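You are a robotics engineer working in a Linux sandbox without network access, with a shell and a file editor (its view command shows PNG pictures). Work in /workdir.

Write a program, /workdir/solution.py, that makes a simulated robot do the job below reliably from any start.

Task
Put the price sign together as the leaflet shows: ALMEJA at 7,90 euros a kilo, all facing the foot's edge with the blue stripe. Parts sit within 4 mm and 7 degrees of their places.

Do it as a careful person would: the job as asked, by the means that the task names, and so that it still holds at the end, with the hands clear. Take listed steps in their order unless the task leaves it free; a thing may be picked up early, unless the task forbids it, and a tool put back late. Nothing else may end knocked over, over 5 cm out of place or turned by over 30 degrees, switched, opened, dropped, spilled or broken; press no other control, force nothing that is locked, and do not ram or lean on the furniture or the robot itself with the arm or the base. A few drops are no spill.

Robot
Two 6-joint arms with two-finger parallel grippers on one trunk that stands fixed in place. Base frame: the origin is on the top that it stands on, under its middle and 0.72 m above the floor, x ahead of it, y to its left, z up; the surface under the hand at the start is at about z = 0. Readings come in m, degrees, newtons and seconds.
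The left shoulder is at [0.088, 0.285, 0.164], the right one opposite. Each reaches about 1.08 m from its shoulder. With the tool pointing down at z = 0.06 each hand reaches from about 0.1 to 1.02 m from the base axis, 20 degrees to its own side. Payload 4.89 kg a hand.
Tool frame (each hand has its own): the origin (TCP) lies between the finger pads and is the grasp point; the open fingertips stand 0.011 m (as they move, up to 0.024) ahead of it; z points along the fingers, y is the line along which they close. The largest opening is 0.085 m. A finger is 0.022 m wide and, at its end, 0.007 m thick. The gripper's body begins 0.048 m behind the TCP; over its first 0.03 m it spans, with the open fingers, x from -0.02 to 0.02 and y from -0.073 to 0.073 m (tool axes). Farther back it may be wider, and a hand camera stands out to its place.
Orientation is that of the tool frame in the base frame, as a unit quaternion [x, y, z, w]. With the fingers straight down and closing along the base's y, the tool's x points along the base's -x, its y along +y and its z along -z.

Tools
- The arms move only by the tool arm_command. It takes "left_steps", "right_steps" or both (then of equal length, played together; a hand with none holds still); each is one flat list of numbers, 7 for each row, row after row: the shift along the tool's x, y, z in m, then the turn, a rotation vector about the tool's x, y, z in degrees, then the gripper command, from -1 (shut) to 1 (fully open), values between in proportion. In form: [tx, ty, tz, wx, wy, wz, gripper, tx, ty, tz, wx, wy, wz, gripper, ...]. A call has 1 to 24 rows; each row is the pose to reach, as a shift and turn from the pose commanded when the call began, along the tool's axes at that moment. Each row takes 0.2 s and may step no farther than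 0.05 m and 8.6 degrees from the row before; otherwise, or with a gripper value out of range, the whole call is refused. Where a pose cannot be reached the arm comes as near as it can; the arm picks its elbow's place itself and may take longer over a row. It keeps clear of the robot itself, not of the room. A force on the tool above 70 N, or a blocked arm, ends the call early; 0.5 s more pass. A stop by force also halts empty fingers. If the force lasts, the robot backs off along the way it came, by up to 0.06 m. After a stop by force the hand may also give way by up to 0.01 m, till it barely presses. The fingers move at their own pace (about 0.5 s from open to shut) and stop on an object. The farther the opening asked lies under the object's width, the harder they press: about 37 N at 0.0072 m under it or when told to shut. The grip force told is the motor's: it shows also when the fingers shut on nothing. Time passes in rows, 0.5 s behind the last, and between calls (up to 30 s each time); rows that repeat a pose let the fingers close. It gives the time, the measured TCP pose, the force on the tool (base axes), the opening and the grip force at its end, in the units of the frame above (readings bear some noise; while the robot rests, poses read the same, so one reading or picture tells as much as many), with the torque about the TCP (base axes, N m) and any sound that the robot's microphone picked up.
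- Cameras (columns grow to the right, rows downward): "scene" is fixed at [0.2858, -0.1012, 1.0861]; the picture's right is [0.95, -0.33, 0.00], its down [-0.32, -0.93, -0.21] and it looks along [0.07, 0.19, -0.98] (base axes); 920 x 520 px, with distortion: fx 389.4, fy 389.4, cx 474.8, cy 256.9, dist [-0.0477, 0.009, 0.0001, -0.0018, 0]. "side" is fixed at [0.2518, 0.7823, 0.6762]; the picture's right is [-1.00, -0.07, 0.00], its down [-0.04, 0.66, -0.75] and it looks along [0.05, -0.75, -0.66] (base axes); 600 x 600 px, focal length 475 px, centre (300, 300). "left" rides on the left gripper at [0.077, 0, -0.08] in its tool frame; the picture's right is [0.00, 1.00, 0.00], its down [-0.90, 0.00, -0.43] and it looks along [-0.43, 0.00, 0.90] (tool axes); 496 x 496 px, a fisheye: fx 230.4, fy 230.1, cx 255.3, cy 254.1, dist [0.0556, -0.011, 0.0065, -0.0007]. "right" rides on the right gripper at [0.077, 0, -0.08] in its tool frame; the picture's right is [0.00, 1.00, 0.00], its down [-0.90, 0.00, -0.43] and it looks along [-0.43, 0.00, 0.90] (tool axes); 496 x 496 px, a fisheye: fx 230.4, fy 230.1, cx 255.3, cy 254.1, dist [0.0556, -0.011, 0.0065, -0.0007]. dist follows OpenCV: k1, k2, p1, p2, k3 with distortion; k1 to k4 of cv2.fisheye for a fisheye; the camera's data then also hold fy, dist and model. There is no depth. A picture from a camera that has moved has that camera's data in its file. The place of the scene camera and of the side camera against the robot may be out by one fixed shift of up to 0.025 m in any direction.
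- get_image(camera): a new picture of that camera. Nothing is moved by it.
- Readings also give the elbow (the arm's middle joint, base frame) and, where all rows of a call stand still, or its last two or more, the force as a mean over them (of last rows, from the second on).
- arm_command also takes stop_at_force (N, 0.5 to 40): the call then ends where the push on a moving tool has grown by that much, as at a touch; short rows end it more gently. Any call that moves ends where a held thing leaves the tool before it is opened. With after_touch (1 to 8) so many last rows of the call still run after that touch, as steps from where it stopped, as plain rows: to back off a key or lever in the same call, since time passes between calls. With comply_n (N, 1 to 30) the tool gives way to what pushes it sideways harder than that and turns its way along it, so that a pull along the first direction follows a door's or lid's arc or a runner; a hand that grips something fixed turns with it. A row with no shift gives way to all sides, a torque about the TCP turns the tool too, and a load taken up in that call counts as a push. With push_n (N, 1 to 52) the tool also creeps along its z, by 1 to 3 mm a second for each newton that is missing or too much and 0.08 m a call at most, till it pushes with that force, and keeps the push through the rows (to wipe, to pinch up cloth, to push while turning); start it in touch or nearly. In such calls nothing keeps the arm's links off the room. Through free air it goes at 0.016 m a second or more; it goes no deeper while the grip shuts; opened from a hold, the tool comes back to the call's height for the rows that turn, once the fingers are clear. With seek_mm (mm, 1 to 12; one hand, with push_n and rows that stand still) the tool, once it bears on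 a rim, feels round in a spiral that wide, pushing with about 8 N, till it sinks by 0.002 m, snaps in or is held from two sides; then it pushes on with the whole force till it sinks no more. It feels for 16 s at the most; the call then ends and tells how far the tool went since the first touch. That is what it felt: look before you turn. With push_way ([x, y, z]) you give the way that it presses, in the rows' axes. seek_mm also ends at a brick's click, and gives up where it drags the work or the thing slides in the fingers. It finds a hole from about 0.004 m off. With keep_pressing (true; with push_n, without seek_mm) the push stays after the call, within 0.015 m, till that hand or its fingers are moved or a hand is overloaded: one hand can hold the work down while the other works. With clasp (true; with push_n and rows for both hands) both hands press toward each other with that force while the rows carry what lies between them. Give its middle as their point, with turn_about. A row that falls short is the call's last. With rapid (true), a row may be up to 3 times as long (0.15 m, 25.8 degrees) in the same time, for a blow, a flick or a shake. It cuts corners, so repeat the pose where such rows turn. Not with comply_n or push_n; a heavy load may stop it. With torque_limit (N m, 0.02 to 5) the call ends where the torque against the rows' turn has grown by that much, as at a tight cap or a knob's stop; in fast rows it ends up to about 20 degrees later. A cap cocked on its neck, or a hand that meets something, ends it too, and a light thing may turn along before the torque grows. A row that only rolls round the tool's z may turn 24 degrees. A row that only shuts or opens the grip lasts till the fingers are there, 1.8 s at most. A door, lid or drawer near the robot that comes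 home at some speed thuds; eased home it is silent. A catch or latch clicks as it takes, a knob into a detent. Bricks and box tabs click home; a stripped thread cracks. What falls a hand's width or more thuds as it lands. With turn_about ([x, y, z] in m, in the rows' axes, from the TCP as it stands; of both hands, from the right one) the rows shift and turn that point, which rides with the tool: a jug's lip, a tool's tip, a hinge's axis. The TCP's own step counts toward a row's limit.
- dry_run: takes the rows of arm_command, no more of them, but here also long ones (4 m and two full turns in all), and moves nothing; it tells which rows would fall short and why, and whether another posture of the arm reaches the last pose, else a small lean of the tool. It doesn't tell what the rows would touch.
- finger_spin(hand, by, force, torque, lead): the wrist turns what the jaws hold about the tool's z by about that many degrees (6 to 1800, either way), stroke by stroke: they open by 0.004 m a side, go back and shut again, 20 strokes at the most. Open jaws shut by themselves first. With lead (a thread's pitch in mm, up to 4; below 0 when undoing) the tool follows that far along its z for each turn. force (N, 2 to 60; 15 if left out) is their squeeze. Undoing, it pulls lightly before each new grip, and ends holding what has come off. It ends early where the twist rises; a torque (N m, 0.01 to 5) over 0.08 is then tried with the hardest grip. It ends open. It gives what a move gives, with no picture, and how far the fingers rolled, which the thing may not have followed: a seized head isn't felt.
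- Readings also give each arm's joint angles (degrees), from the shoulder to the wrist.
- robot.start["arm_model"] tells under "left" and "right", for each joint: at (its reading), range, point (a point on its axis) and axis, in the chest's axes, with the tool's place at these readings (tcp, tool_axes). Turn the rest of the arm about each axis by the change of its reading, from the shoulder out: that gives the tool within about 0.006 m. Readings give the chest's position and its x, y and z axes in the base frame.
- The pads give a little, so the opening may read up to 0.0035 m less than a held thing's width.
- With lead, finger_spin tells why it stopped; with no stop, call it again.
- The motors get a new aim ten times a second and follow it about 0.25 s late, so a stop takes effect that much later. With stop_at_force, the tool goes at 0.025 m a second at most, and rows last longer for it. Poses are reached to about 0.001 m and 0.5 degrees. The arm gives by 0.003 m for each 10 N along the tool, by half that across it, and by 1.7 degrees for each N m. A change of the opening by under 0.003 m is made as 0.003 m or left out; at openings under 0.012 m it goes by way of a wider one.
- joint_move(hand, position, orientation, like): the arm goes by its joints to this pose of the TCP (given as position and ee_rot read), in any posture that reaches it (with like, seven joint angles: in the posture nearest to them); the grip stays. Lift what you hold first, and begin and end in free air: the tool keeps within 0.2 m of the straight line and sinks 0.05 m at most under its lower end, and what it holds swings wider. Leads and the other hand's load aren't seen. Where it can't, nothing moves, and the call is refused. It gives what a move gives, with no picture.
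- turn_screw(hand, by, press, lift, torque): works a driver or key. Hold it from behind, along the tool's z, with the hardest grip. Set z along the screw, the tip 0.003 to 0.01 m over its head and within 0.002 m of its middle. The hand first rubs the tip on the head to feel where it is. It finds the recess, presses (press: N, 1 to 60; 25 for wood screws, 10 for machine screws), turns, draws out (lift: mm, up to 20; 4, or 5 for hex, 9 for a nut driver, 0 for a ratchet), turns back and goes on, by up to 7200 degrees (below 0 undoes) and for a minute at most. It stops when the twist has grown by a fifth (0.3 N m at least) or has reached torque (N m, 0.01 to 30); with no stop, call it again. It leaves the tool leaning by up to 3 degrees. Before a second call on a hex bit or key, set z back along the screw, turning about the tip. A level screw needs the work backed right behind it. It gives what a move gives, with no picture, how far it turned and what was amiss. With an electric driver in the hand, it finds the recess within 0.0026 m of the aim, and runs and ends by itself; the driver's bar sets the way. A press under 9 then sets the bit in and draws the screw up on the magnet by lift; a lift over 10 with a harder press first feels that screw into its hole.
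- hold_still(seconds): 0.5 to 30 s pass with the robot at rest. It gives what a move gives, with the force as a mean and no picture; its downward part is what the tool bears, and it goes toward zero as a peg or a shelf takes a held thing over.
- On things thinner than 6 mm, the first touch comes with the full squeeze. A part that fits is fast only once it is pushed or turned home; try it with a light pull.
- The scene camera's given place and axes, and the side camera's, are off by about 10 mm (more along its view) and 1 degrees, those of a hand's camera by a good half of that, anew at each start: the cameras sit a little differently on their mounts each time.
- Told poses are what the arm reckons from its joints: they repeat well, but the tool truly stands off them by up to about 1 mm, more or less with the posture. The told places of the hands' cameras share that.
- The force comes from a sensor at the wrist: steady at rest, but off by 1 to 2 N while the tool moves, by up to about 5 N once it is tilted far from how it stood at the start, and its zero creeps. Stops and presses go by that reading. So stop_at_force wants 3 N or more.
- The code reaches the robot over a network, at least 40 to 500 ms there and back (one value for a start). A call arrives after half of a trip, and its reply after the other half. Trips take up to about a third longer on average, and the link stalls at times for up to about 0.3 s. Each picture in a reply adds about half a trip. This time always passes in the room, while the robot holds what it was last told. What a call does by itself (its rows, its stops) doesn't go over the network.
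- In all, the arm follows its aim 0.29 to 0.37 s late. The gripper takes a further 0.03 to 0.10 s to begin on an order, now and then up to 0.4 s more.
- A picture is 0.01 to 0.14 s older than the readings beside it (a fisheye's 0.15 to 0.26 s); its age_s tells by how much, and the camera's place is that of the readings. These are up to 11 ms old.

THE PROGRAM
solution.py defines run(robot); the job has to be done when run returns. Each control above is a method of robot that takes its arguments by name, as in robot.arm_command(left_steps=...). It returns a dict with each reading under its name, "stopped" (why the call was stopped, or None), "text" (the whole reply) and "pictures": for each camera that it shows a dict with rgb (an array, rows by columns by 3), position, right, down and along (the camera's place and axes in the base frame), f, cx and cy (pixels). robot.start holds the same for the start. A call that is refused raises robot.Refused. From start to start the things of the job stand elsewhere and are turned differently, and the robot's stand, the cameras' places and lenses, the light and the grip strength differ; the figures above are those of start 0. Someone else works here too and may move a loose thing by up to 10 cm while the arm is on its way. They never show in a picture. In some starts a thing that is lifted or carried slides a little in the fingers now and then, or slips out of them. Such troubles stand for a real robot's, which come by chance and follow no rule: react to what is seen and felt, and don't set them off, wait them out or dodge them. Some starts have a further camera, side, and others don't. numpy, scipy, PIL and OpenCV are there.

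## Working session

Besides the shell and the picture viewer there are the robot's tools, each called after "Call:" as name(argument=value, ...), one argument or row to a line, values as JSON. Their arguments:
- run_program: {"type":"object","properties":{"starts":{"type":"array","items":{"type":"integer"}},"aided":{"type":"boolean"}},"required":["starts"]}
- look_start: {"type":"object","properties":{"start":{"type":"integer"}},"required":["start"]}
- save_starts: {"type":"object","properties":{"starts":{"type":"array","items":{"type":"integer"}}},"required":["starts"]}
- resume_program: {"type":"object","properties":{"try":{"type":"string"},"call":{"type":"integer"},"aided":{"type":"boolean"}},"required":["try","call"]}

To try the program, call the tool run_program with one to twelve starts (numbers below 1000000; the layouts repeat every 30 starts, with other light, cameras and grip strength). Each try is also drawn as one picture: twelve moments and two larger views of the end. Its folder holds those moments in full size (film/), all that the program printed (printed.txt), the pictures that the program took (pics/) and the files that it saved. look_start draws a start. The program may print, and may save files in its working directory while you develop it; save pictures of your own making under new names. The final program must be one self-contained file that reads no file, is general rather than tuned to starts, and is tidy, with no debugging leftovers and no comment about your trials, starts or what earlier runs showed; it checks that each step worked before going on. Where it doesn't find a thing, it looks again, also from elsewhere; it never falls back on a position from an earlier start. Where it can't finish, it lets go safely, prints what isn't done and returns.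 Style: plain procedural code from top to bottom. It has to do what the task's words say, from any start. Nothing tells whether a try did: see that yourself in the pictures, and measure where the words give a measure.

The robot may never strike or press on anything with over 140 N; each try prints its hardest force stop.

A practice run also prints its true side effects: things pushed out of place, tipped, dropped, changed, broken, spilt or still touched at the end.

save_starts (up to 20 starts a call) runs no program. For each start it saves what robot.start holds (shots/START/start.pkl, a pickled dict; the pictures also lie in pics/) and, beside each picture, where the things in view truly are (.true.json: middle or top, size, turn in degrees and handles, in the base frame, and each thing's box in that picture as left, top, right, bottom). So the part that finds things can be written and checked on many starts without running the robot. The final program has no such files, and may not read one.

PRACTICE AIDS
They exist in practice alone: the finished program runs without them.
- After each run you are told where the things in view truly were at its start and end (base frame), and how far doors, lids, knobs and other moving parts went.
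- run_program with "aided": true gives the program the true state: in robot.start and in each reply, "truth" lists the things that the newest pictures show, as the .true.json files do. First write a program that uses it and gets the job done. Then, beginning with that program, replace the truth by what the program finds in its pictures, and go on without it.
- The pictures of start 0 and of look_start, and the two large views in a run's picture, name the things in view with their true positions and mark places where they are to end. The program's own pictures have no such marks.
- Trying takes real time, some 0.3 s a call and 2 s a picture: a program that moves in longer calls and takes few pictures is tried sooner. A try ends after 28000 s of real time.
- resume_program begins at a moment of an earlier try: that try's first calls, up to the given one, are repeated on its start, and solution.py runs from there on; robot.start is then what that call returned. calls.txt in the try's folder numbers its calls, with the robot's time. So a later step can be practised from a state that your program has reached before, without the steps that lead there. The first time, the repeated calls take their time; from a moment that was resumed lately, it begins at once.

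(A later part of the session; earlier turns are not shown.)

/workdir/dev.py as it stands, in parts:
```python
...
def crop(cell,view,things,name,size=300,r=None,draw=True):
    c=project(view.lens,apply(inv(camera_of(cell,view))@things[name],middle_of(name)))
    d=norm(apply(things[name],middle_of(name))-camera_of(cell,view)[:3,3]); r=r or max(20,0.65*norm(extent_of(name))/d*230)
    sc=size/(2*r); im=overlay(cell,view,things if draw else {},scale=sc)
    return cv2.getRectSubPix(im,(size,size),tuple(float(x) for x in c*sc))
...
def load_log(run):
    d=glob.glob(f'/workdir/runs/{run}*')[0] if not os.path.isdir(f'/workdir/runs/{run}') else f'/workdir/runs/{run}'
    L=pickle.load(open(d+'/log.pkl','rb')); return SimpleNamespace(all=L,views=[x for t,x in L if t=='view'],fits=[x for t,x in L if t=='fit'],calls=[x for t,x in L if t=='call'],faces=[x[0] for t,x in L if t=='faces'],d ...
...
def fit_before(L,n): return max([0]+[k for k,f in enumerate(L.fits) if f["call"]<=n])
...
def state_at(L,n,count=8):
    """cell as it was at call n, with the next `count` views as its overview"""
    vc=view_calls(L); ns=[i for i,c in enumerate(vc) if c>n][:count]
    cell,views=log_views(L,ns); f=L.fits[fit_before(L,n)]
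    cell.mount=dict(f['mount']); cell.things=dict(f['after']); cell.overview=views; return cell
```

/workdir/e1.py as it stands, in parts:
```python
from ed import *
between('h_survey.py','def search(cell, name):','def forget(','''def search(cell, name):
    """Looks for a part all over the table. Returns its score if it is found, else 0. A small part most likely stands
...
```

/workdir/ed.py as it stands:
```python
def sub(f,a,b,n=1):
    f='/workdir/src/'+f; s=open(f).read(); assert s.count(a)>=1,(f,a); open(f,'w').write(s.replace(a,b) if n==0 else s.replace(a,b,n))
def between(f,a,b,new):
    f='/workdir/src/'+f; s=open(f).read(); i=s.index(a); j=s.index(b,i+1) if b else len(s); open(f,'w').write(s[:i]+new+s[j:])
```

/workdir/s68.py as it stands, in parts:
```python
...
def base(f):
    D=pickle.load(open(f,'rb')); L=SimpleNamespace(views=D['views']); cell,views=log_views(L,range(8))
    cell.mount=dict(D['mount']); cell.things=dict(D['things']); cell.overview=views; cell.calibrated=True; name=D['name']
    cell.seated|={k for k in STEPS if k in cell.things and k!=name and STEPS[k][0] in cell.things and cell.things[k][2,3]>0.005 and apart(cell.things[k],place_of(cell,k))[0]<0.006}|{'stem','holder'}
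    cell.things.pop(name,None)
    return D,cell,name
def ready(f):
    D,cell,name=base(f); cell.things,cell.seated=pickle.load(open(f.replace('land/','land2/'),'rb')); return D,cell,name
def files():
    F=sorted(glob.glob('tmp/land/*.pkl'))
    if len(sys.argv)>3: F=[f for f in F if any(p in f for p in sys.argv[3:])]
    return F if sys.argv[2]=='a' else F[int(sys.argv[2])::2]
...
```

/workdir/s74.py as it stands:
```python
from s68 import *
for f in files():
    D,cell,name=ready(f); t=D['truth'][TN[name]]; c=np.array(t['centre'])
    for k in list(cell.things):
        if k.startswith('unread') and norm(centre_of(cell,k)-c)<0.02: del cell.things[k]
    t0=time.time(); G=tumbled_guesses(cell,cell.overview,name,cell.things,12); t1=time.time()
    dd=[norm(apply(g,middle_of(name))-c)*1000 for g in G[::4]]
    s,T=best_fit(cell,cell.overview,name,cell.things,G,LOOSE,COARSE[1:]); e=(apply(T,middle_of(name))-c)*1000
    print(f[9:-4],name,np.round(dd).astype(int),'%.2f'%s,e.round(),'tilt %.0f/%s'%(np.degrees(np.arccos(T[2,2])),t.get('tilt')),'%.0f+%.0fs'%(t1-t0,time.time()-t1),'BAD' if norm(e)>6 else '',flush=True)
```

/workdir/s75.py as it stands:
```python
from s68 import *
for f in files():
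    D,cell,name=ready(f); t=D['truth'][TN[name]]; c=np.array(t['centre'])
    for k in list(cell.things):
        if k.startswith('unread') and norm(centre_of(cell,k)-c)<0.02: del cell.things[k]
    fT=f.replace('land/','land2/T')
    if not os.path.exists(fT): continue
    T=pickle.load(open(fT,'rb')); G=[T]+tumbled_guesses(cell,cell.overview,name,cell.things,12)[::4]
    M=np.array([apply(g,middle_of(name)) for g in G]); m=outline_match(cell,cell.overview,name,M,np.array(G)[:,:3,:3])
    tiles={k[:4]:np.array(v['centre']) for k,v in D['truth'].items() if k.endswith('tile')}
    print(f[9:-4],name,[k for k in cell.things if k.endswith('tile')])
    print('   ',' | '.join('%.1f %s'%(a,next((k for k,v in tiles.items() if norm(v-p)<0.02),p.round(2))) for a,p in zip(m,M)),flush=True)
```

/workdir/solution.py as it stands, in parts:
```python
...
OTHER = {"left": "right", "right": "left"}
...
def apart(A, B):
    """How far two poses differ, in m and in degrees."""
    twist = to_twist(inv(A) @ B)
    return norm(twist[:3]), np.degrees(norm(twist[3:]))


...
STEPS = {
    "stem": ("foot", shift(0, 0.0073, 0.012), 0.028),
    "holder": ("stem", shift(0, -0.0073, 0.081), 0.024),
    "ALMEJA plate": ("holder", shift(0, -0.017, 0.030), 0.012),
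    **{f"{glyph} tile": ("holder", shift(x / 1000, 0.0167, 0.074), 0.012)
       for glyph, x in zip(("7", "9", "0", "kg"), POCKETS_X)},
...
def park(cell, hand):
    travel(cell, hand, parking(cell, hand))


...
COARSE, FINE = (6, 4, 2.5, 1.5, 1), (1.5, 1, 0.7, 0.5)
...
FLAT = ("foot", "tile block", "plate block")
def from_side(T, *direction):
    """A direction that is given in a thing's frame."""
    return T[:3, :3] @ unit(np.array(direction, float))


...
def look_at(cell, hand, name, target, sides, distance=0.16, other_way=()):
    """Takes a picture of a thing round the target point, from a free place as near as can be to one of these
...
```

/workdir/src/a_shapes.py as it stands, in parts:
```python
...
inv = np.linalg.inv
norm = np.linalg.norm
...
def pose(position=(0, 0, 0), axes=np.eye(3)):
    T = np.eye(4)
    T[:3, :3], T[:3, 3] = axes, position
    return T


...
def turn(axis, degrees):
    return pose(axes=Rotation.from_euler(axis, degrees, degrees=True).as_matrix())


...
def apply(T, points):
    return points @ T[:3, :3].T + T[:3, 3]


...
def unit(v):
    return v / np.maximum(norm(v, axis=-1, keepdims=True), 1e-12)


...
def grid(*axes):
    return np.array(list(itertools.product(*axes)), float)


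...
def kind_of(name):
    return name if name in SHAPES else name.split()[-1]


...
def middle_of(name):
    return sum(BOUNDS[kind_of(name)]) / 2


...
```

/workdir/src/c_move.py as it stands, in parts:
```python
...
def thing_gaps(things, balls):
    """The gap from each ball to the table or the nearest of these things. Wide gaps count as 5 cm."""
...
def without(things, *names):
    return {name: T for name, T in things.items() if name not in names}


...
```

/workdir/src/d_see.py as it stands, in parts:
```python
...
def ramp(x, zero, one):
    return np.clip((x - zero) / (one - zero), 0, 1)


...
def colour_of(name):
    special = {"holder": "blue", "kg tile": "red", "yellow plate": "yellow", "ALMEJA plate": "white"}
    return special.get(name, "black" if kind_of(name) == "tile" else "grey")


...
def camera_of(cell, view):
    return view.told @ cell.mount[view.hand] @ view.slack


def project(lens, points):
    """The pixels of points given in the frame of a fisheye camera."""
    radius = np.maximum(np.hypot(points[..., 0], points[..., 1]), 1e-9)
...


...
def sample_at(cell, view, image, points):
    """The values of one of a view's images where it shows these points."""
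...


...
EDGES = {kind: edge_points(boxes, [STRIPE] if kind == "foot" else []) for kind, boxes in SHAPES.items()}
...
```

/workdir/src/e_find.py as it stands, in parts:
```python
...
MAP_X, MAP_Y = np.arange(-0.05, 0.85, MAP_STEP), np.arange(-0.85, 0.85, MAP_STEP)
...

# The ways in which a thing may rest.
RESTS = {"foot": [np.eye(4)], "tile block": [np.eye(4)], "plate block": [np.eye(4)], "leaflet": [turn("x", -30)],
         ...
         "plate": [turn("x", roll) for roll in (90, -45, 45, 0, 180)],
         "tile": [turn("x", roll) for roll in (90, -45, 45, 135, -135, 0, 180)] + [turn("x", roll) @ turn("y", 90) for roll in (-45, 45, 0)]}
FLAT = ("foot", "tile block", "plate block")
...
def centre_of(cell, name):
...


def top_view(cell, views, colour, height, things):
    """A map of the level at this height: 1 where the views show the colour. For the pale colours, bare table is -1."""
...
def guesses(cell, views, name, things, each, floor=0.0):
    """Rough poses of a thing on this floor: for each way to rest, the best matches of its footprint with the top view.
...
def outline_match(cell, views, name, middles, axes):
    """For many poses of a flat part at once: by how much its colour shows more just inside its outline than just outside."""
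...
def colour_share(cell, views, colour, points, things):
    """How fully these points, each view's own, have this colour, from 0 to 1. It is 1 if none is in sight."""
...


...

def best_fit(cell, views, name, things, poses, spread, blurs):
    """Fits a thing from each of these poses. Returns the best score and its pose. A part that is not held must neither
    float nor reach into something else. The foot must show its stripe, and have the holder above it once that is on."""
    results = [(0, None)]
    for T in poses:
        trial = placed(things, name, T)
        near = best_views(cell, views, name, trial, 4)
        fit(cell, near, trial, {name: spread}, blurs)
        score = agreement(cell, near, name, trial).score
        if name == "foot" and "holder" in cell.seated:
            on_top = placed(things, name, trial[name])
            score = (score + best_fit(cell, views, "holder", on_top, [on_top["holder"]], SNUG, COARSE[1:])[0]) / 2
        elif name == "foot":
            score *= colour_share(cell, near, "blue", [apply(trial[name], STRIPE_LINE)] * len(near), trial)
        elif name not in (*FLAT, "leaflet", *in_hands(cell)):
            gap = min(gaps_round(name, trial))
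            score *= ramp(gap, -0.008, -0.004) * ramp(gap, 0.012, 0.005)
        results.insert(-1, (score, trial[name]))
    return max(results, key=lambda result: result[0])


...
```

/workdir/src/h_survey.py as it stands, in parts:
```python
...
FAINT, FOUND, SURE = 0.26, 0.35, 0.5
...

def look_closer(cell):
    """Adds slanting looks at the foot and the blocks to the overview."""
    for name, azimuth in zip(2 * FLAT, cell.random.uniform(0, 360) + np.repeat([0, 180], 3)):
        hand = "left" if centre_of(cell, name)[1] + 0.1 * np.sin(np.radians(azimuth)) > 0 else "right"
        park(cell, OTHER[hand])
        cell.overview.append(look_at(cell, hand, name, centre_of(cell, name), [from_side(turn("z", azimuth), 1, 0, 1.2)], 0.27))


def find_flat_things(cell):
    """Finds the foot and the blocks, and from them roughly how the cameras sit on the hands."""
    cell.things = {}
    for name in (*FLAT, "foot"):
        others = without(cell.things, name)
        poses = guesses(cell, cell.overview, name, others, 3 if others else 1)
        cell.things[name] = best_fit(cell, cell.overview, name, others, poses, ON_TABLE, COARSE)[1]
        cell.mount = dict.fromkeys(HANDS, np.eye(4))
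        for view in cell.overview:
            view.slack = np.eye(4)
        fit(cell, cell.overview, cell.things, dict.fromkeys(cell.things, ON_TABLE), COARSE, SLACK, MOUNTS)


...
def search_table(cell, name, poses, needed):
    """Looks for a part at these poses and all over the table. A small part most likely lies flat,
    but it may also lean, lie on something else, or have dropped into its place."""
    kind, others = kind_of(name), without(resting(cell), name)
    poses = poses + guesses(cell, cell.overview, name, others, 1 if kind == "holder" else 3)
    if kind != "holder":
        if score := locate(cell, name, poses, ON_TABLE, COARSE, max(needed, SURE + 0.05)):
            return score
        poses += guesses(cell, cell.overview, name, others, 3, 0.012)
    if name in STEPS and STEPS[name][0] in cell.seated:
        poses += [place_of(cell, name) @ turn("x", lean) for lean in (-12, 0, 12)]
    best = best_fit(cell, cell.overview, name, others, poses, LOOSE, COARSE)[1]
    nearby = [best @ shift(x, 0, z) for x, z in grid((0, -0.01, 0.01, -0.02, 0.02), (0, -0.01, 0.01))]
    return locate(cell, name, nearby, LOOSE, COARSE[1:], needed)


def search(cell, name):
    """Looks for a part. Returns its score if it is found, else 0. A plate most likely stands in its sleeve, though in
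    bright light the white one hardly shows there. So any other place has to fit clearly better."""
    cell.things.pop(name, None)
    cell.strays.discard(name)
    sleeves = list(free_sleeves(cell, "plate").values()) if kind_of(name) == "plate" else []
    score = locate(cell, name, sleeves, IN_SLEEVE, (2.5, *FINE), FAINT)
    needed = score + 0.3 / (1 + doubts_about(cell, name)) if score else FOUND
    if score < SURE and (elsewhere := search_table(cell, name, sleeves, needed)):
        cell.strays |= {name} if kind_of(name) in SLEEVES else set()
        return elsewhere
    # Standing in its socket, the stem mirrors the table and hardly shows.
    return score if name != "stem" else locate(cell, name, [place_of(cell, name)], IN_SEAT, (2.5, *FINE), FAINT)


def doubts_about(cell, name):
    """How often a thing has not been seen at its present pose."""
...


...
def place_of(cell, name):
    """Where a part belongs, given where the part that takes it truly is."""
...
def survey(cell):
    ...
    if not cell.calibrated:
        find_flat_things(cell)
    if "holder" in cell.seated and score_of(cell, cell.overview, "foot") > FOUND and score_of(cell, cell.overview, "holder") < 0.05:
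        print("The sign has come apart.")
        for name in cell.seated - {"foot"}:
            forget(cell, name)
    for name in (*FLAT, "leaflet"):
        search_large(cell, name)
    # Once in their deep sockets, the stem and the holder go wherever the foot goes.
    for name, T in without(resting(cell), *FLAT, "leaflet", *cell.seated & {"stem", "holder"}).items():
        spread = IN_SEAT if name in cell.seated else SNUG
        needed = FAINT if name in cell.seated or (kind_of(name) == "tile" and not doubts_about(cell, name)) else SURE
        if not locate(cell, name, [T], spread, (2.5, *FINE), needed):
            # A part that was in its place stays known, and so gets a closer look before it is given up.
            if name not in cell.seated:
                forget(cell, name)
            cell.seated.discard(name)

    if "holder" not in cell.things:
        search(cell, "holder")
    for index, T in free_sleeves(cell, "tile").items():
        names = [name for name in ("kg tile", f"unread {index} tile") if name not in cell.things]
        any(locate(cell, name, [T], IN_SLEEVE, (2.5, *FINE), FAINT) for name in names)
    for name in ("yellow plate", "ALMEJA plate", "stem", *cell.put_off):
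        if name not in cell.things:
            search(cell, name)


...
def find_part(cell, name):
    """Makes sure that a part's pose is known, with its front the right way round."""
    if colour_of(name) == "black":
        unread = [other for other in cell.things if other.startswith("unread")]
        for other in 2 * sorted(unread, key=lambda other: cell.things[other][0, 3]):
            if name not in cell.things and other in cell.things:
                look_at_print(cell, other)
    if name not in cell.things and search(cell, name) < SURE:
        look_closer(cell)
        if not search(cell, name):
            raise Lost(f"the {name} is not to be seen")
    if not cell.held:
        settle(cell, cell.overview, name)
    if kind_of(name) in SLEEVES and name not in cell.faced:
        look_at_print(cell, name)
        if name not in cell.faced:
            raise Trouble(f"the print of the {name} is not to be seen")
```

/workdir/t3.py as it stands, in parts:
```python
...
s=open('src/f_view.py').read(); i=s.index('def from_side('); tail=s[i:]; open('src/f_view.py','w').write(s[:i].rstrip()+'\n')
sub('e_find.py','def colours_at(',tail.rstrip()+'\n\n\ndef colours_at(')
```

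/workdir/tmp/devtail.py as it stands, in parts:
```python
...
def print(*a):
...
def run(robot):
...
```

```bash
cd /workdir && export OMP_NUM_THREADS=1 && python - <<'EOF'
from ed import *
between('e_find.py','def outline_match(','def colour_share(','''def outline_match(cell, views, name, things, middles, axes):
    """For many poses of a flat part at once: by how much its colour shows more just inside its outline
    than just outside, less a penalty for floating or for reaching into something."""
    edges = EDGES[kind_of(name)]
    rim = edges[(edges[:, 1] > 0) & (edges[:, 4] == 0)][::5]
    spokes, along = (vectors @ axes.transpose(0, 2, 1) for vectors in ((rim[:, :3] - middle_of(name)) * [1, 0, 1], rim[:, 3:]))
    points = middles[:, None] + spokes
    gaps = thing_gaps(things, np.dstack([points, np.full(points.shape[:2], 0.002)]))
    match = -100 * np.maximum(gaps.min(1) - 0.004, 0) - 500 * np.maximum(-gaps, 0).mean(1)
    for view in views:
        across = unit(np.cross(along, points - camera_of(cell, view)[:3, 3]))
        across *= np.sign((across * spokes).sum(2, keepdims=True))
        inside, outside = (sample_at(cell, view, view.colours[colour_of(name)], points + offsets)
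                           for offsets in (-0.13 * spokes, 0.006 * across))
        match += (inside - outside).mean(1)
    return match


def tumbled_guesses(cell, views, name, things, count):
    """Rough poses of a flat part in any attitude. Random poses are strewn where its colour shows,
    and the better ones are varied again and again, as long as that improves their outline's match."""
    heights = np.arange(0.005, 0.06, 0.01)
    showing = np.dstack([top_view(cell, views, colour_of(name), height, things) for height in heights]).ravel() ** 4 + 1e-9
    middles = cell.random.choice(grid(MAP_X, MAP_Y, heights), 10000, p=showing / showing.sum())
    axes = Rotation.random(len(middles), random_state=cell.random).as_matrix()
    matches = np.full(len(middles), -np.inf)
    for spread in np.geomspace(1, 0.15, 50):
        shifts, turns = cell.random.normal(0, spread, (2, len(middles), 3))
        new_middles, new_axes = middles + 0.01 * shifts, axes @ Rotation.from_rotvec(0.4 * turns).as_matrix()
        new_matches = outline_match(cell, views, name, things, new_middles, new_axes)
        better = new_matches > matches
        middles[better], axes[better], matches[better] = new_middles[better], new_axes[better], new_matches[better]
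        kept = np.argsort(-matches)[:int(0.9 * len(matches)) + 30]
        middles, axes, matches = middles[kept], axes[kept], matches[kept]
    best = [k for k in range(len(middles)) if np.sum(norm(middles[:k] - middles[k], axis=1) < 0.015) < 2][:count]
    return [pose(middles[k], axes[k]) @ turn("y", over) @ pose(-middle_of(name)) for k in best for over in (0, 90, 180, 270)]


''')
EOF
sed -i 's/outline_match(cell,cell.overview,name,M/outline_match(cell,cell.overview,name,cell.things,M/' s75.py
H=$(cat tmp/hard.txt); (python s75.py x 0 $H > tmp/p0.txt 2>&1 &); time python s75.py x 1 $H; sleep 5; cat tmp/p0.txt
```

```text
021_start4_365 0 tile ['2 tile', '4 tile', '7 tile', '9 tile']
    2.8 zero | 3.3 zero | 3.1 zero | 2.9 four | 2.8 four | 2.7 nine | 2.4 nine | 2.1 [ 0.05 -0.    0.03] | 2.1 zero | 2.0 [0.48 0.22 0.03] | 1.9 two  | 1.9 [0.03 0.03 0.02] | 1.7 [0.47 0.21 0.07]
024_start55_474 0 tile ['kg tile', '7 tile', '9 tile']
    2.2 zero | 4.4 four | 4.4 four | 3.8 nine | 3.8 nine | 3.4 two  | 3.1 two  | 2.9 [0.45 0.05 0.04] | 2.6 [0.46 0.07 0.03] | 2.6 [0.46 0.08 0.03] | 2.6 zero | 2.5 zero
027_start91_216 7 tile ['unread 0 tile', 'unread 3 tile', 'kg tile', '4 tile', '0 tile']
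    3.7 seve | 3.9 two  | 3.9 nine | 3.7 seve | 3.5 seve | 3.5 zero | 3.5 zero | 3.5 two  | 3.4 nine | 2.8 four | 2.8 four | 2.5 [0.17 0.08 0.06] | 2.5 [0.34 0.13 0.02]
016_start16_220 7 tile ['kg tile', '9 tile', '4 tile', '2 tile', '0 tile']
    3.3 seve | 3.7 seve | 3.7 seve | 3.4 four | 3.1 four | 3.1 [0.21 0.17 0.07] | 3.0 [0.21 0.17 0.07] | 3.0 four | 3.0 nine | 2.7 two  | 2.7 zero | 2.6 zero | 2.6 two 
020_start19_393 0 tile ['2 tile', '4 tile', '7 tile', '9 tile']
    1.8 zero | 3.5 seve | 3.4 seve | 2.6 two  | 2.5 four | 2.4 two  | 2.3 zero | 2.2 zero | 2.1 [ 0.72 -0.44  0.02] | 2.1 [0.25 0.32 0.04] | 2.1 four | 2.0 four | 2.0 four
023_start55_289 9 tile ['kg tile', '4 tile', '2 tile', '0 tile', '7 tile']
    3.5 nine | 3.6 nine | 3.4 two  | 3.3 two  | 3.3 nine | 2.9 zero | 2.7 [ 0.29 -0.43  0.03] | 2.7 four | 2.6 [ 0.29 -0.43  0.04] | 2.6 [ 0.29 -0.08  0.04] | 2.6 [ 0.29 -0.08  0.03] | 2.5 [ 0.32 -0.1   0.03] | 2.4 two 
027_start107_219 0 tile ['kg tile', '7 tile', '2 tile', '9 tile']
    2.6 zero | 2.8 [0.34 0.11 0.02] | 2.7 two  | 2.6 [0.33 0.11 0.03] | 2.6 zero | 2.4 two  | 2.4 zero | 2.2 [0.48 0.26 0.03] | 2.2 [0.31 0.14 0.04] | 2.2 [ 0.04 -0.02  0.03] | 2.1 [0.29 0.1  0.03] | 2.1 [0.28 0.1  0.03] | 2.1 [0.29 0.13 0.03]
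real	0m20.535s
user	0m19.875s
sys	0m0.451s
```

```bash
cd /workdir && export OMP_NUM_THREADS=1 && cat > s76.py <<'EOF'
from s68 import *
for f in files():
    D,cell,name=ready(f); print(f[9:],name)
    for k,v in D['truth'].items():
        if k.endswith('tile'):
            near=min((n for n in cell.things if kind_of(n)=='tile'),key=lambda n:norm(centre_of(cell,n)-v['centre']))
            print('   ',k,v['centre'],v.get('tilt'),near,((centre_of(cell,near)-v['centre'])*1000).round())
EOF
python s76.py x a 023_start55_289 024_start55_474 020_start19_393
```

```text
020_start19_393.pkl 0 tile
    seven tile [0.232, 0.343, 0.003] 90 7 tile [-0.  0.  1.]
    nine tile [0.316, 0.064, 0.199] 0 9 tile [1. 1. 1.]
    zero tile [0.194, 0.397, 0.021] 90 7 tile [ 38. -54. -17.]
    kilo tile [0.299, 0.341, 0.024] 96 7 tile [-67.   2. -20.]
    two tile [0.392, 0.292, 0.044] 0 2 tile [0. 1. 2.]
    four tile [0.231, 0.199, 0.044] 0 4 tile [0. 1. 1.]
023_start55_289.pkl 9 tile
    seven tile [0.175, -0.141, 0.199] 0 7 tile [ 0. -1.  1.]
    nine tile [0.293, -0.099, 0.015] 90 4 tile [-48. 150.  28.]
    zero tile [0.261, 0.124, 0.044] 0 0 tile [-0. -2. -1.]
    kilo tile [0.344, 0.106, 0.044] 0 kg tile [ 0. -1. -1.]
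    two tile [0.427, 0.088, 0.044] 0 2 tile [-0. -1. -1.]
    four tile [0.245, 0.051, 0.044] 0 4 tile [-0. -0. -1.]
024_start55_474.pkl 0 tile
    seven tile [0.175, -0.141, 0.199] 0 7 tile [-0. -1.  0.]
    nine tile [0.465, 0.058, 0.009] 90 9 tile [-0. -2.  0.]
    zero tile [0.22, -0.081, 0.029] 106 7 tile [-45. -61. 170.]
    kilo tile [0.345, 0.106, 0.044] 0 kg tile [-1. -1. -0.]
    two tile [0.441, 0.156, 0.021] 90 9 tile [  24. -100.  -12.]
    four tile [0.204, -0.013, 0.003] 90 kg tile [140. 118.  41.]
```

```bash
cd /workdir && export OMP_NUM_THREADS=1 && python - <<'EOF'
from ed import *
sub('e_find.py','''def outline_match(''','''def unexplained(cell, view, colour, things):
    """A copy of a view in which the leaflet and the known things of this colour no longer show it."""
    match = view.colours[colour].copy()
    for name, T in things.items():
        if name == "leaflet" or colour_of(name) == colour:
            pixels = project(view.lens, apply(inv(camera_of(cell, view)) @ T, EDGES[kind_of(name)][:, :3]))
            cv2.fillConvexPoly(match, cv2.convexHull(pixels.round().astype(np.int32)), 0)
    return SimpleNamespace(**dict(vars(view), colours={**view.colours, colour: match}))


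def outline_match(''')
sub('e_find.py','''    heights = np.arange(0.005, 0.06, 0.01)
''','''    views, heights = [unexplained(cell, view, colour_of(name), things) for view in views], np.arange(0.005, 0.06, 0.01)
''')
sub('e_find.py','''def best_fit(cell, views, name, things, poses, spread, blurs):
    """Fits a thing from each of these poses. Returns the best score and its pose. A part that is not held must neither
    float nor reach into something else. The foot must show its stripe, and have the holder above it once that is on."""''',
'''def is_double(name, things):
    """Whether another thing of its kind is known at a thing's place."""
    return any(kind_of(other) == kind_of(name) and norm(apply(T, middle_of(other)) - apply(things[name], middle_of(name))) < 0.015
               for other, T in without(things, name).items())


def best_fit(cell, views, name, things, poses, spread, blurs):
    """Fits a thing from each of these poses. Returns the best score and its pose. A part that is not held must neither
    float nor reach into something else. The foot must show its stripe, and have the holder above it once that is on."""''')
sub('e_find.py','''ramp(gap, 0.012, 0.005)
''','''ramp(gap, 0.012, 0.005) * (not is_double(name, trial))
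''')
sub('h_survey.py','''        poses += guesses(cell, cell.overview, name, others, 3, 0.012)
''','''        poses += guesses(cell, cell.overview, name, others, 3, 0.012)
    if kind == "tile":
        poses += tumbled_guesses(cell, cell.overview, name, others, 12)
''')
EOF
H=$(cat tmp/hard.txt); (python s74.py x 0 $H > tmp/p0.txt 2>&1 &); time python s74.py x 1 $H; sleep 5; cat tmp/p0.txt
```

```text
019_start8_459 9 tile [333 330   5   4] 0.62 [-1.  1. -1.] tilt 91/90 5+0s 
021_start4_365 0 tile [  6   6 321 205 345 210 599 600 328 262 548 199] 0.53 [-0.  1.  0.] tilt 1/0 5+1s 
024_start55_474 0 tile [ 73  71 319 322 297  14  14] 0.69 [-16.  67. -27.] tilt 89/106 5+1s BAD
027_start91_216 7 tile [  3   5 239  26 234 256 218 225 221  43  40 225] 0.48 [0. 3. 3.] tilt 38/37 5+1s 
016_start16_220 7 tile [  7   7  26 270 252  71  66 442 432 447 238 429] 0.51 [-0. -0. -2.] tilt 163/162 5+1s 
020_start19_393 0 tile [ 12   8 935 441 436 956 632 991 942 873 401 639] 0.36 [-252. -584.    4.] tilt 125/90 5+1s BAD
023_start55_289 9 tile [  4   7 338 340 354 328  29 400  25  31  34  38] 0.55 [-0. -2. -2.] tilt 91/90 5+1s 
027_start107_219 0 tile [ 34   4  35 447 302  16  25 317  26  36 287  43] 0.40 [ 2.  2. -1.] tilt 82/87 5+1s 
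real	0m27.877s
user	0m27.110s
sys	0m0.506s
```

```bash
cd /workdir && export OMP_NUM_THREADS=1 && python - <<'EOF'
from ed import *
sub('e_find.py','''         "tile": [turn("x", roll) for roll in (90, -45, 45, 135, -135, 0, 180)] + [turn("x", roll) @ turn("y", 90) for roll in (-45, 45, 0)]}''',
'''         "tile": [turn("x", 90), np.eye(4), turn("x", 180), turn("y", 90)]}''')
sub('e_find.py','# The ways in which a thing may rest.','# The likely ways for a thing to rest.')
EOF
(timeout 1500 python s68.py run 0 > tmp/c0.txt 2>&1 &); timeout 1500 python s68.py run 1 > tmp/c1.txt 2>&1; sleep 15; cat tmp/c0.txt tmp/c1.txt | sort > tmp/new.txt; wc -l tmp/new.txt; grep -E "BAD|NOTFOUND|Error" tmp/new.txt
```

```text
Still running in the background as job /tmp/bash_jobs.1000/a35edca1c98f (pid 14013).
```

```bash
cd /workdir; cat /tmp/bash_jobs.1000/a35edca1c98f/stdout /tmp/bash_jobs.1000/a35edca1c98f/stderr; cat tmp/c0.txt tmp/c1.txt | sort > tmp/new.txt; wc -l tmp/new.txt; grep -E "BAD|NOTFOUND|Error" tmp/new.txt; python - <<'EOF'
import re
def rd(f):
    d={}
    for l in open(f):
        m=re.match(r'(\S+) \S+ tile (\d\.\d\d) .*tilt (\d+)/(\d+)',l)
        if m and 'BAD' not in l: d[m.group(1)]=(float(m.group(2)),int(m.group(3)),int(m.group(4)))
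    return d
a,b=rd('/workdir/tmp/base.txt'),rd('/workdir/tmp/new.txt')
print(len(a),len(b))
for k in b:
    if abs(b[k][1]-b[k][2])>7 or (k in a and abs(a[k][0]-b[k][0])>0.04): print(k,a.get(k),b[k])
EOF
```

```text
101 tmp/new.txt
014_start12_373 0 tile 0.58 [171. -69.  12.] tilt 90/90 16s BAD
019_start8_534 0 tile 0.60 [ 158. -127.    6.] tilt 90/90 18s BAD
020_start19_393 0 tile NOTFOUND [0.194, 0.397, 0.021] 90 17s
021_start11_487 kg tile 0.55 [-40.  11.   1.] tilt 91/90 16s BAD
024_start55_474 0 tile 0.68 [-16.  67. -26.] tilt 90/106 5s BAD
103 tmp/new.txt
014_start12_373 0 tile 0.58 [171. -69.  12.] tilt 90/90 16s BAD
019_start8_534 0 tile 0.60 [ 158. -127.    6.] tilt 90/90 18s BAD
020_start19_393 0 tile NOTFOUND [0.194, 0.397, 0.021] 90 17s
021_start11_487 kg tile 0.55 [-40.  11.   1.] tilt 91/90 16s BAD
024_start55_474 0 tile 0.68 [-16.  67. -26.] tilt 90/106 5s BAD
87 92
```

```bash
cd /workdir && export OMP_NUM_THREADS=1 && python - <<'EOF'
from ed import *
between('h_survey.py','def look_closer(','def find_flat_things(','''def look_closer(cell, names):
    """Adds slanting looks at these things, each from two opposite sides, to the overview."""
    for name, azimuth in zip(2 * names, cell.random.uniform(0, 360) + np.repeat([0, 180], len(names))):
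        target, side = centre_of(cell, name), from_side(turn("z", azimuth), 1, 0, 1.2)
        hand = "left" if target[1] + 0.15 * side[1] > 0 else "right"
        park(cell, OTHER[hand])
        cell.overview.append(look_at(cell, hand, name, target, [side], 0.27 if name in FLAT else 0.2))


''')
sub('h_survey.py','def search(cell, name):','def search(cell, name, least=FOUND):')
sub('h_survey.py','if score else FOUND\n','if score else least\n')
sub('h_survey.py','''    if name not in cell.things and search(cell, name) < SURE:
        look_closer(cell)
''','''    if name not in cell.things and search(cell, name, FAINT) < SURE:
        look_closer(cell, [other for other in (*FLAT, name) if other in cell.things])
''')
sub('h_survey.py','''    # Once in their deep sockets''','''    doubted = {name for name, _ in cell.doubts}
    # Once in their deep sockets''')
sub('h_survey.py','''(kind_of(name) == "tile" and not doubts_about(cell, name))''','''(kind_of(name) == "tile" and name not in doubted)''')
sub('h_survey.py','''IN_SLEEVE, (2.5, *FINE), FAINT) for name in names)''','''IN_SLEEVE, (2.5, *FINE), SURE if name in doubted else FAINT) for name in names)''')
EOF
cat tmp/devtail.py
cat > buildr.py <<'EOF'
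# python buildr.py RUN CALL LOST : dev build that starts from the knowledge of an earlier try
from dev import *
import subprocess
L=load_log(sys.argv[1]); n=int(sys.argv[2]); name=sys.argv[3]; f=L.fits[fit_before(L,n)]
cell=state_at(L,n); T=cell.things
seated={'foot'}|{k for k in STEPS if k in T and k!=name and STEPS[k][0] in T and T[k][2,3]>0.005 and apart(T[k],place_of(cell,k))[0]<0.006}
named=[k for k in T if k[0].isdigit()]
print(seated,list(T))
tail=f'''
_new_cell=new_cell
def new_cell(robot):
    cell=_new_cell(robot)
    cell.things={{k:np.array(v) for k,v in { {k:v.tolist() for k,v in T.items()} }.items()}}
    cell.mount={{k:np.array(v) for k,v in { {k:v.tolist() for k,v in cell.mount.items()} }.items()}}
    cell.seated={seated}; cell.read=set({named}); cell.faced=set({named}+[k for k in cell.seated if 'plate' in k]); cell.calibrated=True; cell.failures=1
    cell.grip=dict(cell.width)
    return cell
'''
subprocess.run('cat src/*.py tmp/devtail.py > solution.py',shell=True); open('solution.py','a').write(tail)
EOF
python buildr.py 027_start91 216 "7 tile" && python -c "import solution"
```

```text
# ======== dev only
import pickle, time, traceback
PEND=[]; LOG=[]; CELL=[]; NP=[0]; NCALL=[0]
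OUT=[]; _print=print
def out(*a): OUT.append(' '.join(map(str,a)))
def print(*a):
    out(*a)
    if a and 'SOUND' not in str(a[0]) and 'test drop' not in str(a[0]) and 'left the tool' not in str(a): _print(*[str(x).replace('Trying again: ','') for x in a])
def _fmt(a):
    if isinstance(a,float): return f"{a:.4g}"
    if isinstance(a,np.ndarray) and a.shape==(6,): return str(np.round(np.r_[a[:3]*1000,np.degrees(a[3:])],1).tolist())
    return str(a)
def _grip(g,T):
    t=T@g.pose; return f"w{g.width*1000:.0f} at{np.round(apply(g.pose,np.array([0,0,fingertip(g.width)]))*1000).astype(int)} lean{np.degrees(np.arccos(-t[2,2])):.0f}"
def note(tag,*a):
    if tag=='around' and a[3]<=80: return
    if tag=='locate' and len(a[0].split())>1 and 'ALM' not in a[0]: return
    if tag=='faces': LOG.append((tag,a)); return
    if tag=='plan':
        n,p,T,G=a; out(f'#{NCALL[0]} plan',n,p.hand,_grip(p.grip,T),'=>' if p.second_grip else '->',_grip(p.second_grip or p.grip,place_of(CELL[0],n) if STEPS[n][0] in CELL[0].seated else G)); return
    LOG.append(('note',(NCALL[0],tag,a)))
    if tag=='locate':
        if a[2]: PEND.append(f'{a[0]}:{a[1]:.2f}')
        return
    if tag in('settle','wayup'): PEND.append(f'{tag}:{a[1]:.2f}/{a[2]:.2f}'+(f'/{a[3]:.0f}' if tag=='settle' else '')); return
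    if tag=='locate' and 0: pass
    if tag in('confirm','around'): PEND.append(f'{"~"*(tag=="around")}{a[0]}:{a[1]:.2f}/{a[2]:.2f}'); return
    out(f'#{NCALL[0]}',tag,*map(_fmt,a),*PEND); PEND.clear()
_look=look
def look(cell,hand,**k):
    CELL[:]=[cell]
    v=_look(cell,hand,**k); v.n=NP[0]; NP[0]+=1
    ok,buf=cv2.imencode('.png',v.lens['rgb']); 
    LOG.append(('view',dict(n=v.n,hand=hand,png=buf,cam={k:x for k,x in v.lens.items() if k!='rgb'},tool=dict(cell.tool),joints=dict(cell.joints),width=dict(cell.width),robot=v.robot)))
    return v
_fit=fit
def fit(cell,views,things,leeways,blurs,slack=None,mounts=None):
    before=dict(things); m=dict(cell.mount); s=[v.slack for v in views]
    _fit(cell,views,things,leeways,blurs,slack,mounts)
    if things is cell.things or mounts is not None:
        LOG.append(('fit',dict(call=NCALL[0],views=[v.n for v in views],before=before,after=dict(things),leeways=leeways,blurs=blurs,mount0=m,mount=dict(cell.mount),slack0=s,slack=[v.slack for v in views],held=dict(cell.held))))
class Proxy:
    def __init__(s,r): s.r=r; s.start=r.start; s.Refused=r.Refused
    def __getattr__(s,k):
        def f(**kw):
            r=getattr(s.r,k)(**kw); NCALL[0]+=1
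            if r.get('stopped') and 'as was asked' not in r['stopped']: print(f'#{NCALL[0]} STOP',r.get('stopped')[:70])
            LOG.append(('call',dict(n=NCALL[0],k=k,kw={a:b for a,b in kw.items() if 'steps' not in a},text=r.get('text'),truth=r.get('truth') if k=='get_image' else None)))
            for l in (r.get('text') or '').split('\n'):
                if any(w in l for w in('ound','lick','hud','heard')): print(f'#{NCALL[0]} SOUND',l[:100])
            return r
        return f
_run=run
def run(robot):
    t=time.process_time()
    try: _run(Proxy(robot))
    except Exception: print(*PEND); print(traceback.format_exc()[-500:])
    print('cpu',round(time.process_time()-t),'pics',NP[0],'calls',NCALL[0])
    pickle.dump(LOG,open('log.pkl','wb')); open('notes.txt','w').write('\n'.join(OUT)+'\n')
{'stem', 'holder', 'ALMEJA plate', 'foot'} ['foot', 'tile block', 'plate block', 'leaflet', 'holder', 'unread 0 tile', 'unread 3 tile', 'kg tile', 'yellow plate', 'ALMEJA plate', 'stem', '4 tile', '0 tile', '7 tile']
```

Call:
resume_program(
  try="027_start91",
  call=216,
  aided=true,
)

```text
start 91: the program ran to its end; ended at 1237 s after 234 calls; force stops 0; side effects: none; picture: runs/030_start91/film.png
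truly, at the start (base frame, m): sign foot middle [0.256, -0.053, 0.02], turned -178.0 degrees; sign stem middle [0.182, -0.15, 0.006], turned -87.0 degrees; tile holder middle [0.227, -0.22, 0.043], turned 112.0 degrees; clam name plate middle [0.378, -0.396, 0.033], turned -105.0 degrees; seven tile middle [0.244, 0.101, 0.044], turned -75.0 degrees; nine tile middle [0.326, 0.123, 0.044], turned -75.0 degrees; zero tile middle [0.143, 0.15, 0.044], turned -75.0 degrees; kilo tile middle [0.225, 0.173, 0.044], turned -75.0 degrees; leaflet middle [0.613, -0.149, 0.133], turned -93.0 degrees; two tile middle [0.307, 0.195, 0.044], turned -75.0 degrees; mussel name plate middle [0.296, -0.373, 0.033], turned -105.0 degrees
truly, at the end (base frame, m): sign foot middle [0.256, -0.053, 0.02], turned -178.0 degrees; sign stem middle [0.256, -0.06, 0.065], turned -178.0 degrees; tile holder middle [0.256, -0.053, 0.136], turned -178.0 degrees; clam name plate middle [0.255, -0.037, 0.146], turned -178.0 degrees; seven tile middle [0.324, -0.068, 0.199], turned -178.0 degrees; nine tile middle [0.279, -0.07, 0.199], turned -178.0 degrees; zero tile middle [0.234, -0.071, 0.199], turned -178.0 degrees; kilo tile middle [0.189, -0.072, 0.199], turned -178.0 degrees; mussel name plate middle [0.296, -0.373, 0.033], turned -105.0 degrees; leaflet middle [0.613, -0.149, 0.133], turned -93.0 degrees; plate block middle [0.286, -0.37, 0.02], turned -105.0 degrees; two tile middle [0.307, 0.195, 0.044], turned -75.0 degrees
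the 7 tile is not where it should be.
the unread 1 tile is not where it should be.
The sign is put together.
cpu 85 pics 71 calls 234
```

```bash
cd /workdir && cut -c1-170 runs/030_start91/notes.txt | head -30; python buildr.py 027_start107 219 "0 tile" && python -c "import solution"
```

```text
#21 plan 7 tile right w6 at[ 0  0 44] lean4 -> w6 at[ 0  0 44] lean0
#25 TROUBLE foot:0.60 leaflet:0.65 ALMEJA plate:0.81 7 tile:0.19/0.06
Trying again: the 7 tile is not where it should be.
#49 TROUBLE foot:0.68 leaflet:0.70 ALMEJA plate:0.79 unread 1 tile:0.13/0.09
Trying again: the unread 1 tile is not where it should be.
#74 print unread 0 tile 37.58 foot:0.71 leaflet:0.61 ALMEJA plate:0.78 unread 3 tile:0.72/0.72
#74 figure 9 0.9178 0 0.7939
#74 print unread 3 tile 36.41
#74 figure 2 0.941 7 0.771
#74 print kg tile 16.28
#108 print 7 tile 36.54 wayup:0.49/0.41 7 tile:0.52/0.45
#108 figure 7 0.8941 2 0.8105
#108 plan 7 tile right w6 at[ 0  0 44] lean8 -> w6 at[ 0  0 44] lean45
#116 closed 7 tile 0.0007873 0.006 0.006 wayup:0.53/0.49 7 tile:0.53/0.53 ~tile block:0.69/0.68
#125 held 7 tile [0.5, 0.8, 2.1, -0.0, -1.0, -0.0]
#125 high 7 tile [0.4, 0.2, 73.0, -0.4, -0.9, 0.0] wayup:0.53/0.44 7 tile:0.53/0.55 holder:0.73/0.72 ~foot:0.70/0.70 ~plate block:0.75/0.61 ~holder:0.72/0.72 ~tile block:
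#132 held 7 tile [-0.9, -0.1, -0.6, -0.0, -0.1, -0.0]
#132 low 7 tile [-0.7, -0.5, 19.0, -0.3, -0.4, -0.1] wayup:0.60/0.42 7 tile:0.62/0.59 holder:0.73/0.72
#134 aim 0 0 -0.0008791
#138 done 7 tile [-0.2, 0.5, -1.1, 0.2, -0.1, -0.8] holder:0.70/0.69 wayup:0.51/0.45 7 tile:0.57/0.45
#138 plan 9 tile left w6 at[ 0  0 44] lean0 -> w6 at[ 0  0 44] lean0
#145 closed 9 tile 0.0006407 0.006 0.006 9 tile:0.52/0.48 ~foot:0.51/0.48 ~tile block:0.75/0.68
#155 held 9 tile [-0.3, -0.1, -2.2, 0.0, -1.2, 0.0]
#155 high 9 tile [0.7, -2.2, 68.3, 1.0, -1.1, -0.7] 9 tile:0.47/0.45 holder:0.56/0.55 ~foot:0.70/0.66 ~plate block:0.72/0.50 ~holder:0.54/0.53 ~tile block:0.76/0.76
#161 held 9 tile [-0.2, 0.2, -0.8, 0.0, 0.4, -0.0]
#161 low 9 tile [-1.3, 0.4, 17.9, -0.2, 0.8, -0.1] 9 tile:0.50/0.47 holder:0.59/0.57
#163 aim 0 0 0.0001134
#167 done 9 tile [-0.8, 1.1, 0.0, 1.3, 1.1, -1.1] holder:0.67/0.63 9 tile:0.57/0.48
#167 plan 0 tile left w6 at[ 0  0 44] lean15 -> w6 at[ 0  0 44] lean15
#175 closed 0 tile 0.000649 0.006 0.006 0 tile:0.48/0.48 ~tile block:0.78/0.77
{'stem', 'holder', '7 tile', '9 tile', 'foot', 'ALMEJA plate'} ['foot', 'tile block', 'plate block', 'leaflet', 'holder', 'kg tile', 'yellow plate', 'ALMEJA plate', 'stem', '4 tile', '0 tile', '7 tile', '2 tile', '9 tile']
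```

Call:
resume_program(
  try="027_start107",
  call=219,
  aided=true,
)

```text
start 107: the program ran to its end; ended at 1185 s after 204 calls; force stops 0; side effects: none; picture: runs/031_start107/film.png
truly, at the start (base frame, m): sign foot middle [0.292, 0.038, 0.02], turned 169.0 degrees; sign stem middle [0.341, -0.072, 0.006], turned -87.0 degrees; tile holder middle [0.114, -0.185, 0.043], turned -94.0 degrees; clam name plate middle [0.352, -0.285, 0.033], turned -98.0 degrees; seven tile middle [0.38, 0.163, 0.044], turned -88.0 degrees; nine tile middle [0.465, 0.166, 0.044], turned -88.0 degrees; zero tile middle [0.293, 0.234, 0.044], turned -88.0 degrees; kilo tile middle [0.378, 0.237, 0.044], turned -88.0 degrees; leaflet middle [0.615, 0.057, 0.133], turned -88.0 degrees; two tile middle [0.463, 0.24, 0.044], turned -88.0 degrees; tile block middle [0.379, 0.2, 0.011], turned -88.0 degrees; four tile middle [0.295, 0.16, 0.044], turned -88.0 degrees; mussel name plate middle [0.268, -0.273, 0.033], turned -98.0 degrees; plate block middle [0.258, -0.271, 0.02], turned -98.0 degrees
truly, at the end (base frame, m): sign foot middle [0.292, 0.038, 0.02], turned 169.0 degrees; sign stem middle [0.29, 0.03, 0.065], turned -11.0 degrees; tile holder middle [0.292, 0.037, 0.136], turned 169.0 degrees; clam name plate middle [0.296, 0.054, 0.146], turned 169.0 degrees; seven tile middle [0.354, 0.007, 0.199], turned 169.0 degrees; nine tile middle [0.311, 0.016, 0.199], turned 169.0 degrees; zero tile middle [0.267, 0.025, 0.199], turned 169.0 degrees; kilo tile middle [0.223, 0.034, 0.199], turned 169.0 degrees; two tile middle [0.469, 0.241, 0.044], turned -88.0 degrees; mussel name plate middle [0.268, -0.273, 0.033], turned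 -98.0 degrees; tile block middle [0.38, 0.2, 0.011], turned -88.0 degrees; plate block middle [0.258, -0.271, 0.02], turned -98.0 degrees
the 0 tile has to wait till the other tiles have made room.
the kg tile slipped out of the left hand.
there was no good grip on the 0 tile.
The sign is put together.
cpu 129 pics 58 calls 204
```

```bash
cd /workdir && ls runs/031_start107/film | tail -3; python - <<'EOF'
from PIL import Image
im=Image.open('/workdir/runs/031_start107/film.png'); print(im.size); im.crop((0,600,1280,1000)).save('/workdir/tmp/s.png')
EOF
cut -c1-150 runs/031_start107/notes.txt | grep -v "held\|high\|low\|aim" | head -40
```

```text
09_943s.png
10_1055s.png
11_1185s.png
(1280, 1000)
#47 print kg tile 14.93 foot:0.54 leaflet:0.61 ALMEJA plate:0.65 wayup:0.39/0.27 0 tile:0.43/0.35
#47 print 0 tile 47.02
#47 figure 0 0.9039 9 0.7736
#47 TROUBLE
Trying again: the 0 tile has to wait till the other tiles have made room.
#47 plan kg tile left w6 at[ 0  0 44] lean15 -> w6 at[ 0  0 44] lean16
#55 closed kg tile 0.0003834 0.006 0.006 kg tile:0.52/0.51 ~tile block:0.69/0.70
#58 SOUND heard: thud
#58 TROUBLE
Trying again: the kg tile slipped out of the left hand.
#80 print kg tile 24.71 foot:0.56 leaflet:0.75 ALMEJA plate:0.70 wayup:0.79/0.53 kg tile:0.77/0.80
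#80 plan kg tile left w41 at[ 0  1 38] lean3 => w6 at[ 0  0 44] lean1
#89 floor 0.00119 wayup:0.64/0.42 kg tile:0.68/0.60 ~tile block:0.60/0.50
#91 closed kg tile 0.0007764 0.0412 0.041
#104 closed kg tile 0.0007544 0.006 0.006 wayup:0.73/0.35 kg tile:0.72/0.73
#125 done kg tile [-1.3, 0.0, -0.7, 0.2, 0.8, 0.2] holder:0.56/0.52 wayup:0.58/0.44 kg tile:0.63/0.53
#125 drag 0 tile left [0.039 0.007 0.   ] 24.8
#130 TROUBLE
Trying again: there was no good grip on the 0 tile.
#153 print 0 tile 28.74 foot:0.51 leaflet:0.64 ALMEJA plate:0.71 wayup:0.42/0.32 0 tile:0.43/0.39
#153 figure 0 0.8983 9 0.7708
#153 plan 0 tile left w41 at[ 0  1 22] lean20 => w6 at[ 0  0 52] lean30
#163 floor -0.002482 wayup:0.40/0.26 0 tile:0.44/0.36 ~tile block:0.59/0.55 ~foot:0.45/0.41
#165 closed 0 tile 0.0007472 0.0412 0.041
#176 closed 0 tile 0.000625 0.0064 0.006 wayup:0.37/0.38 0 tile:0.44/0.34
#197 done 0 tile [-1.4, -0.8, -1.4, -2.2, -0.4, 0.4] holder:0.54/0.51 wayup:0.36/0.28 0 tile:0.35/0.28
#202 final holder [-0.3, 1.0, 2.5, 0.3, -0.1, -0.3] holder:0.61/0.61 holder:0.62/0.62
#202 print ALMEJA plate 30.26 ALMEJA plate:0.78/0.71
#202 final ALMEJA plate [-0.3, -1.3, 1.0, 0.2, 0.2, 0.1]
#202 print 7 tile 39.98 7 tile:0.53/0.55
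#202 final 7 tile [0.3, 0.5, -0.8, 0.3, 0.4, -0.2]
#202 print 9 tile 38.43 9 tile:0.41/0.38
#202 final 9 tile [-1.1, 1.2, -0.9, 1.2, 0.2, 0.6]
#202 print 0 tile 41.58 0 tile:0.46/0.39
#202 final 0 tile [-0.5, -1.8, -1.2, -2.1, 0.6, 2.6]
#202 print kg tile 31.93 kg tile:0.65/0.71
#202 final kg tile [-0.4, 0.1, -0.2, 0.1, 0.3, -1.3]
The sign is put together.
cpu 129 pics 58 calls 204
```

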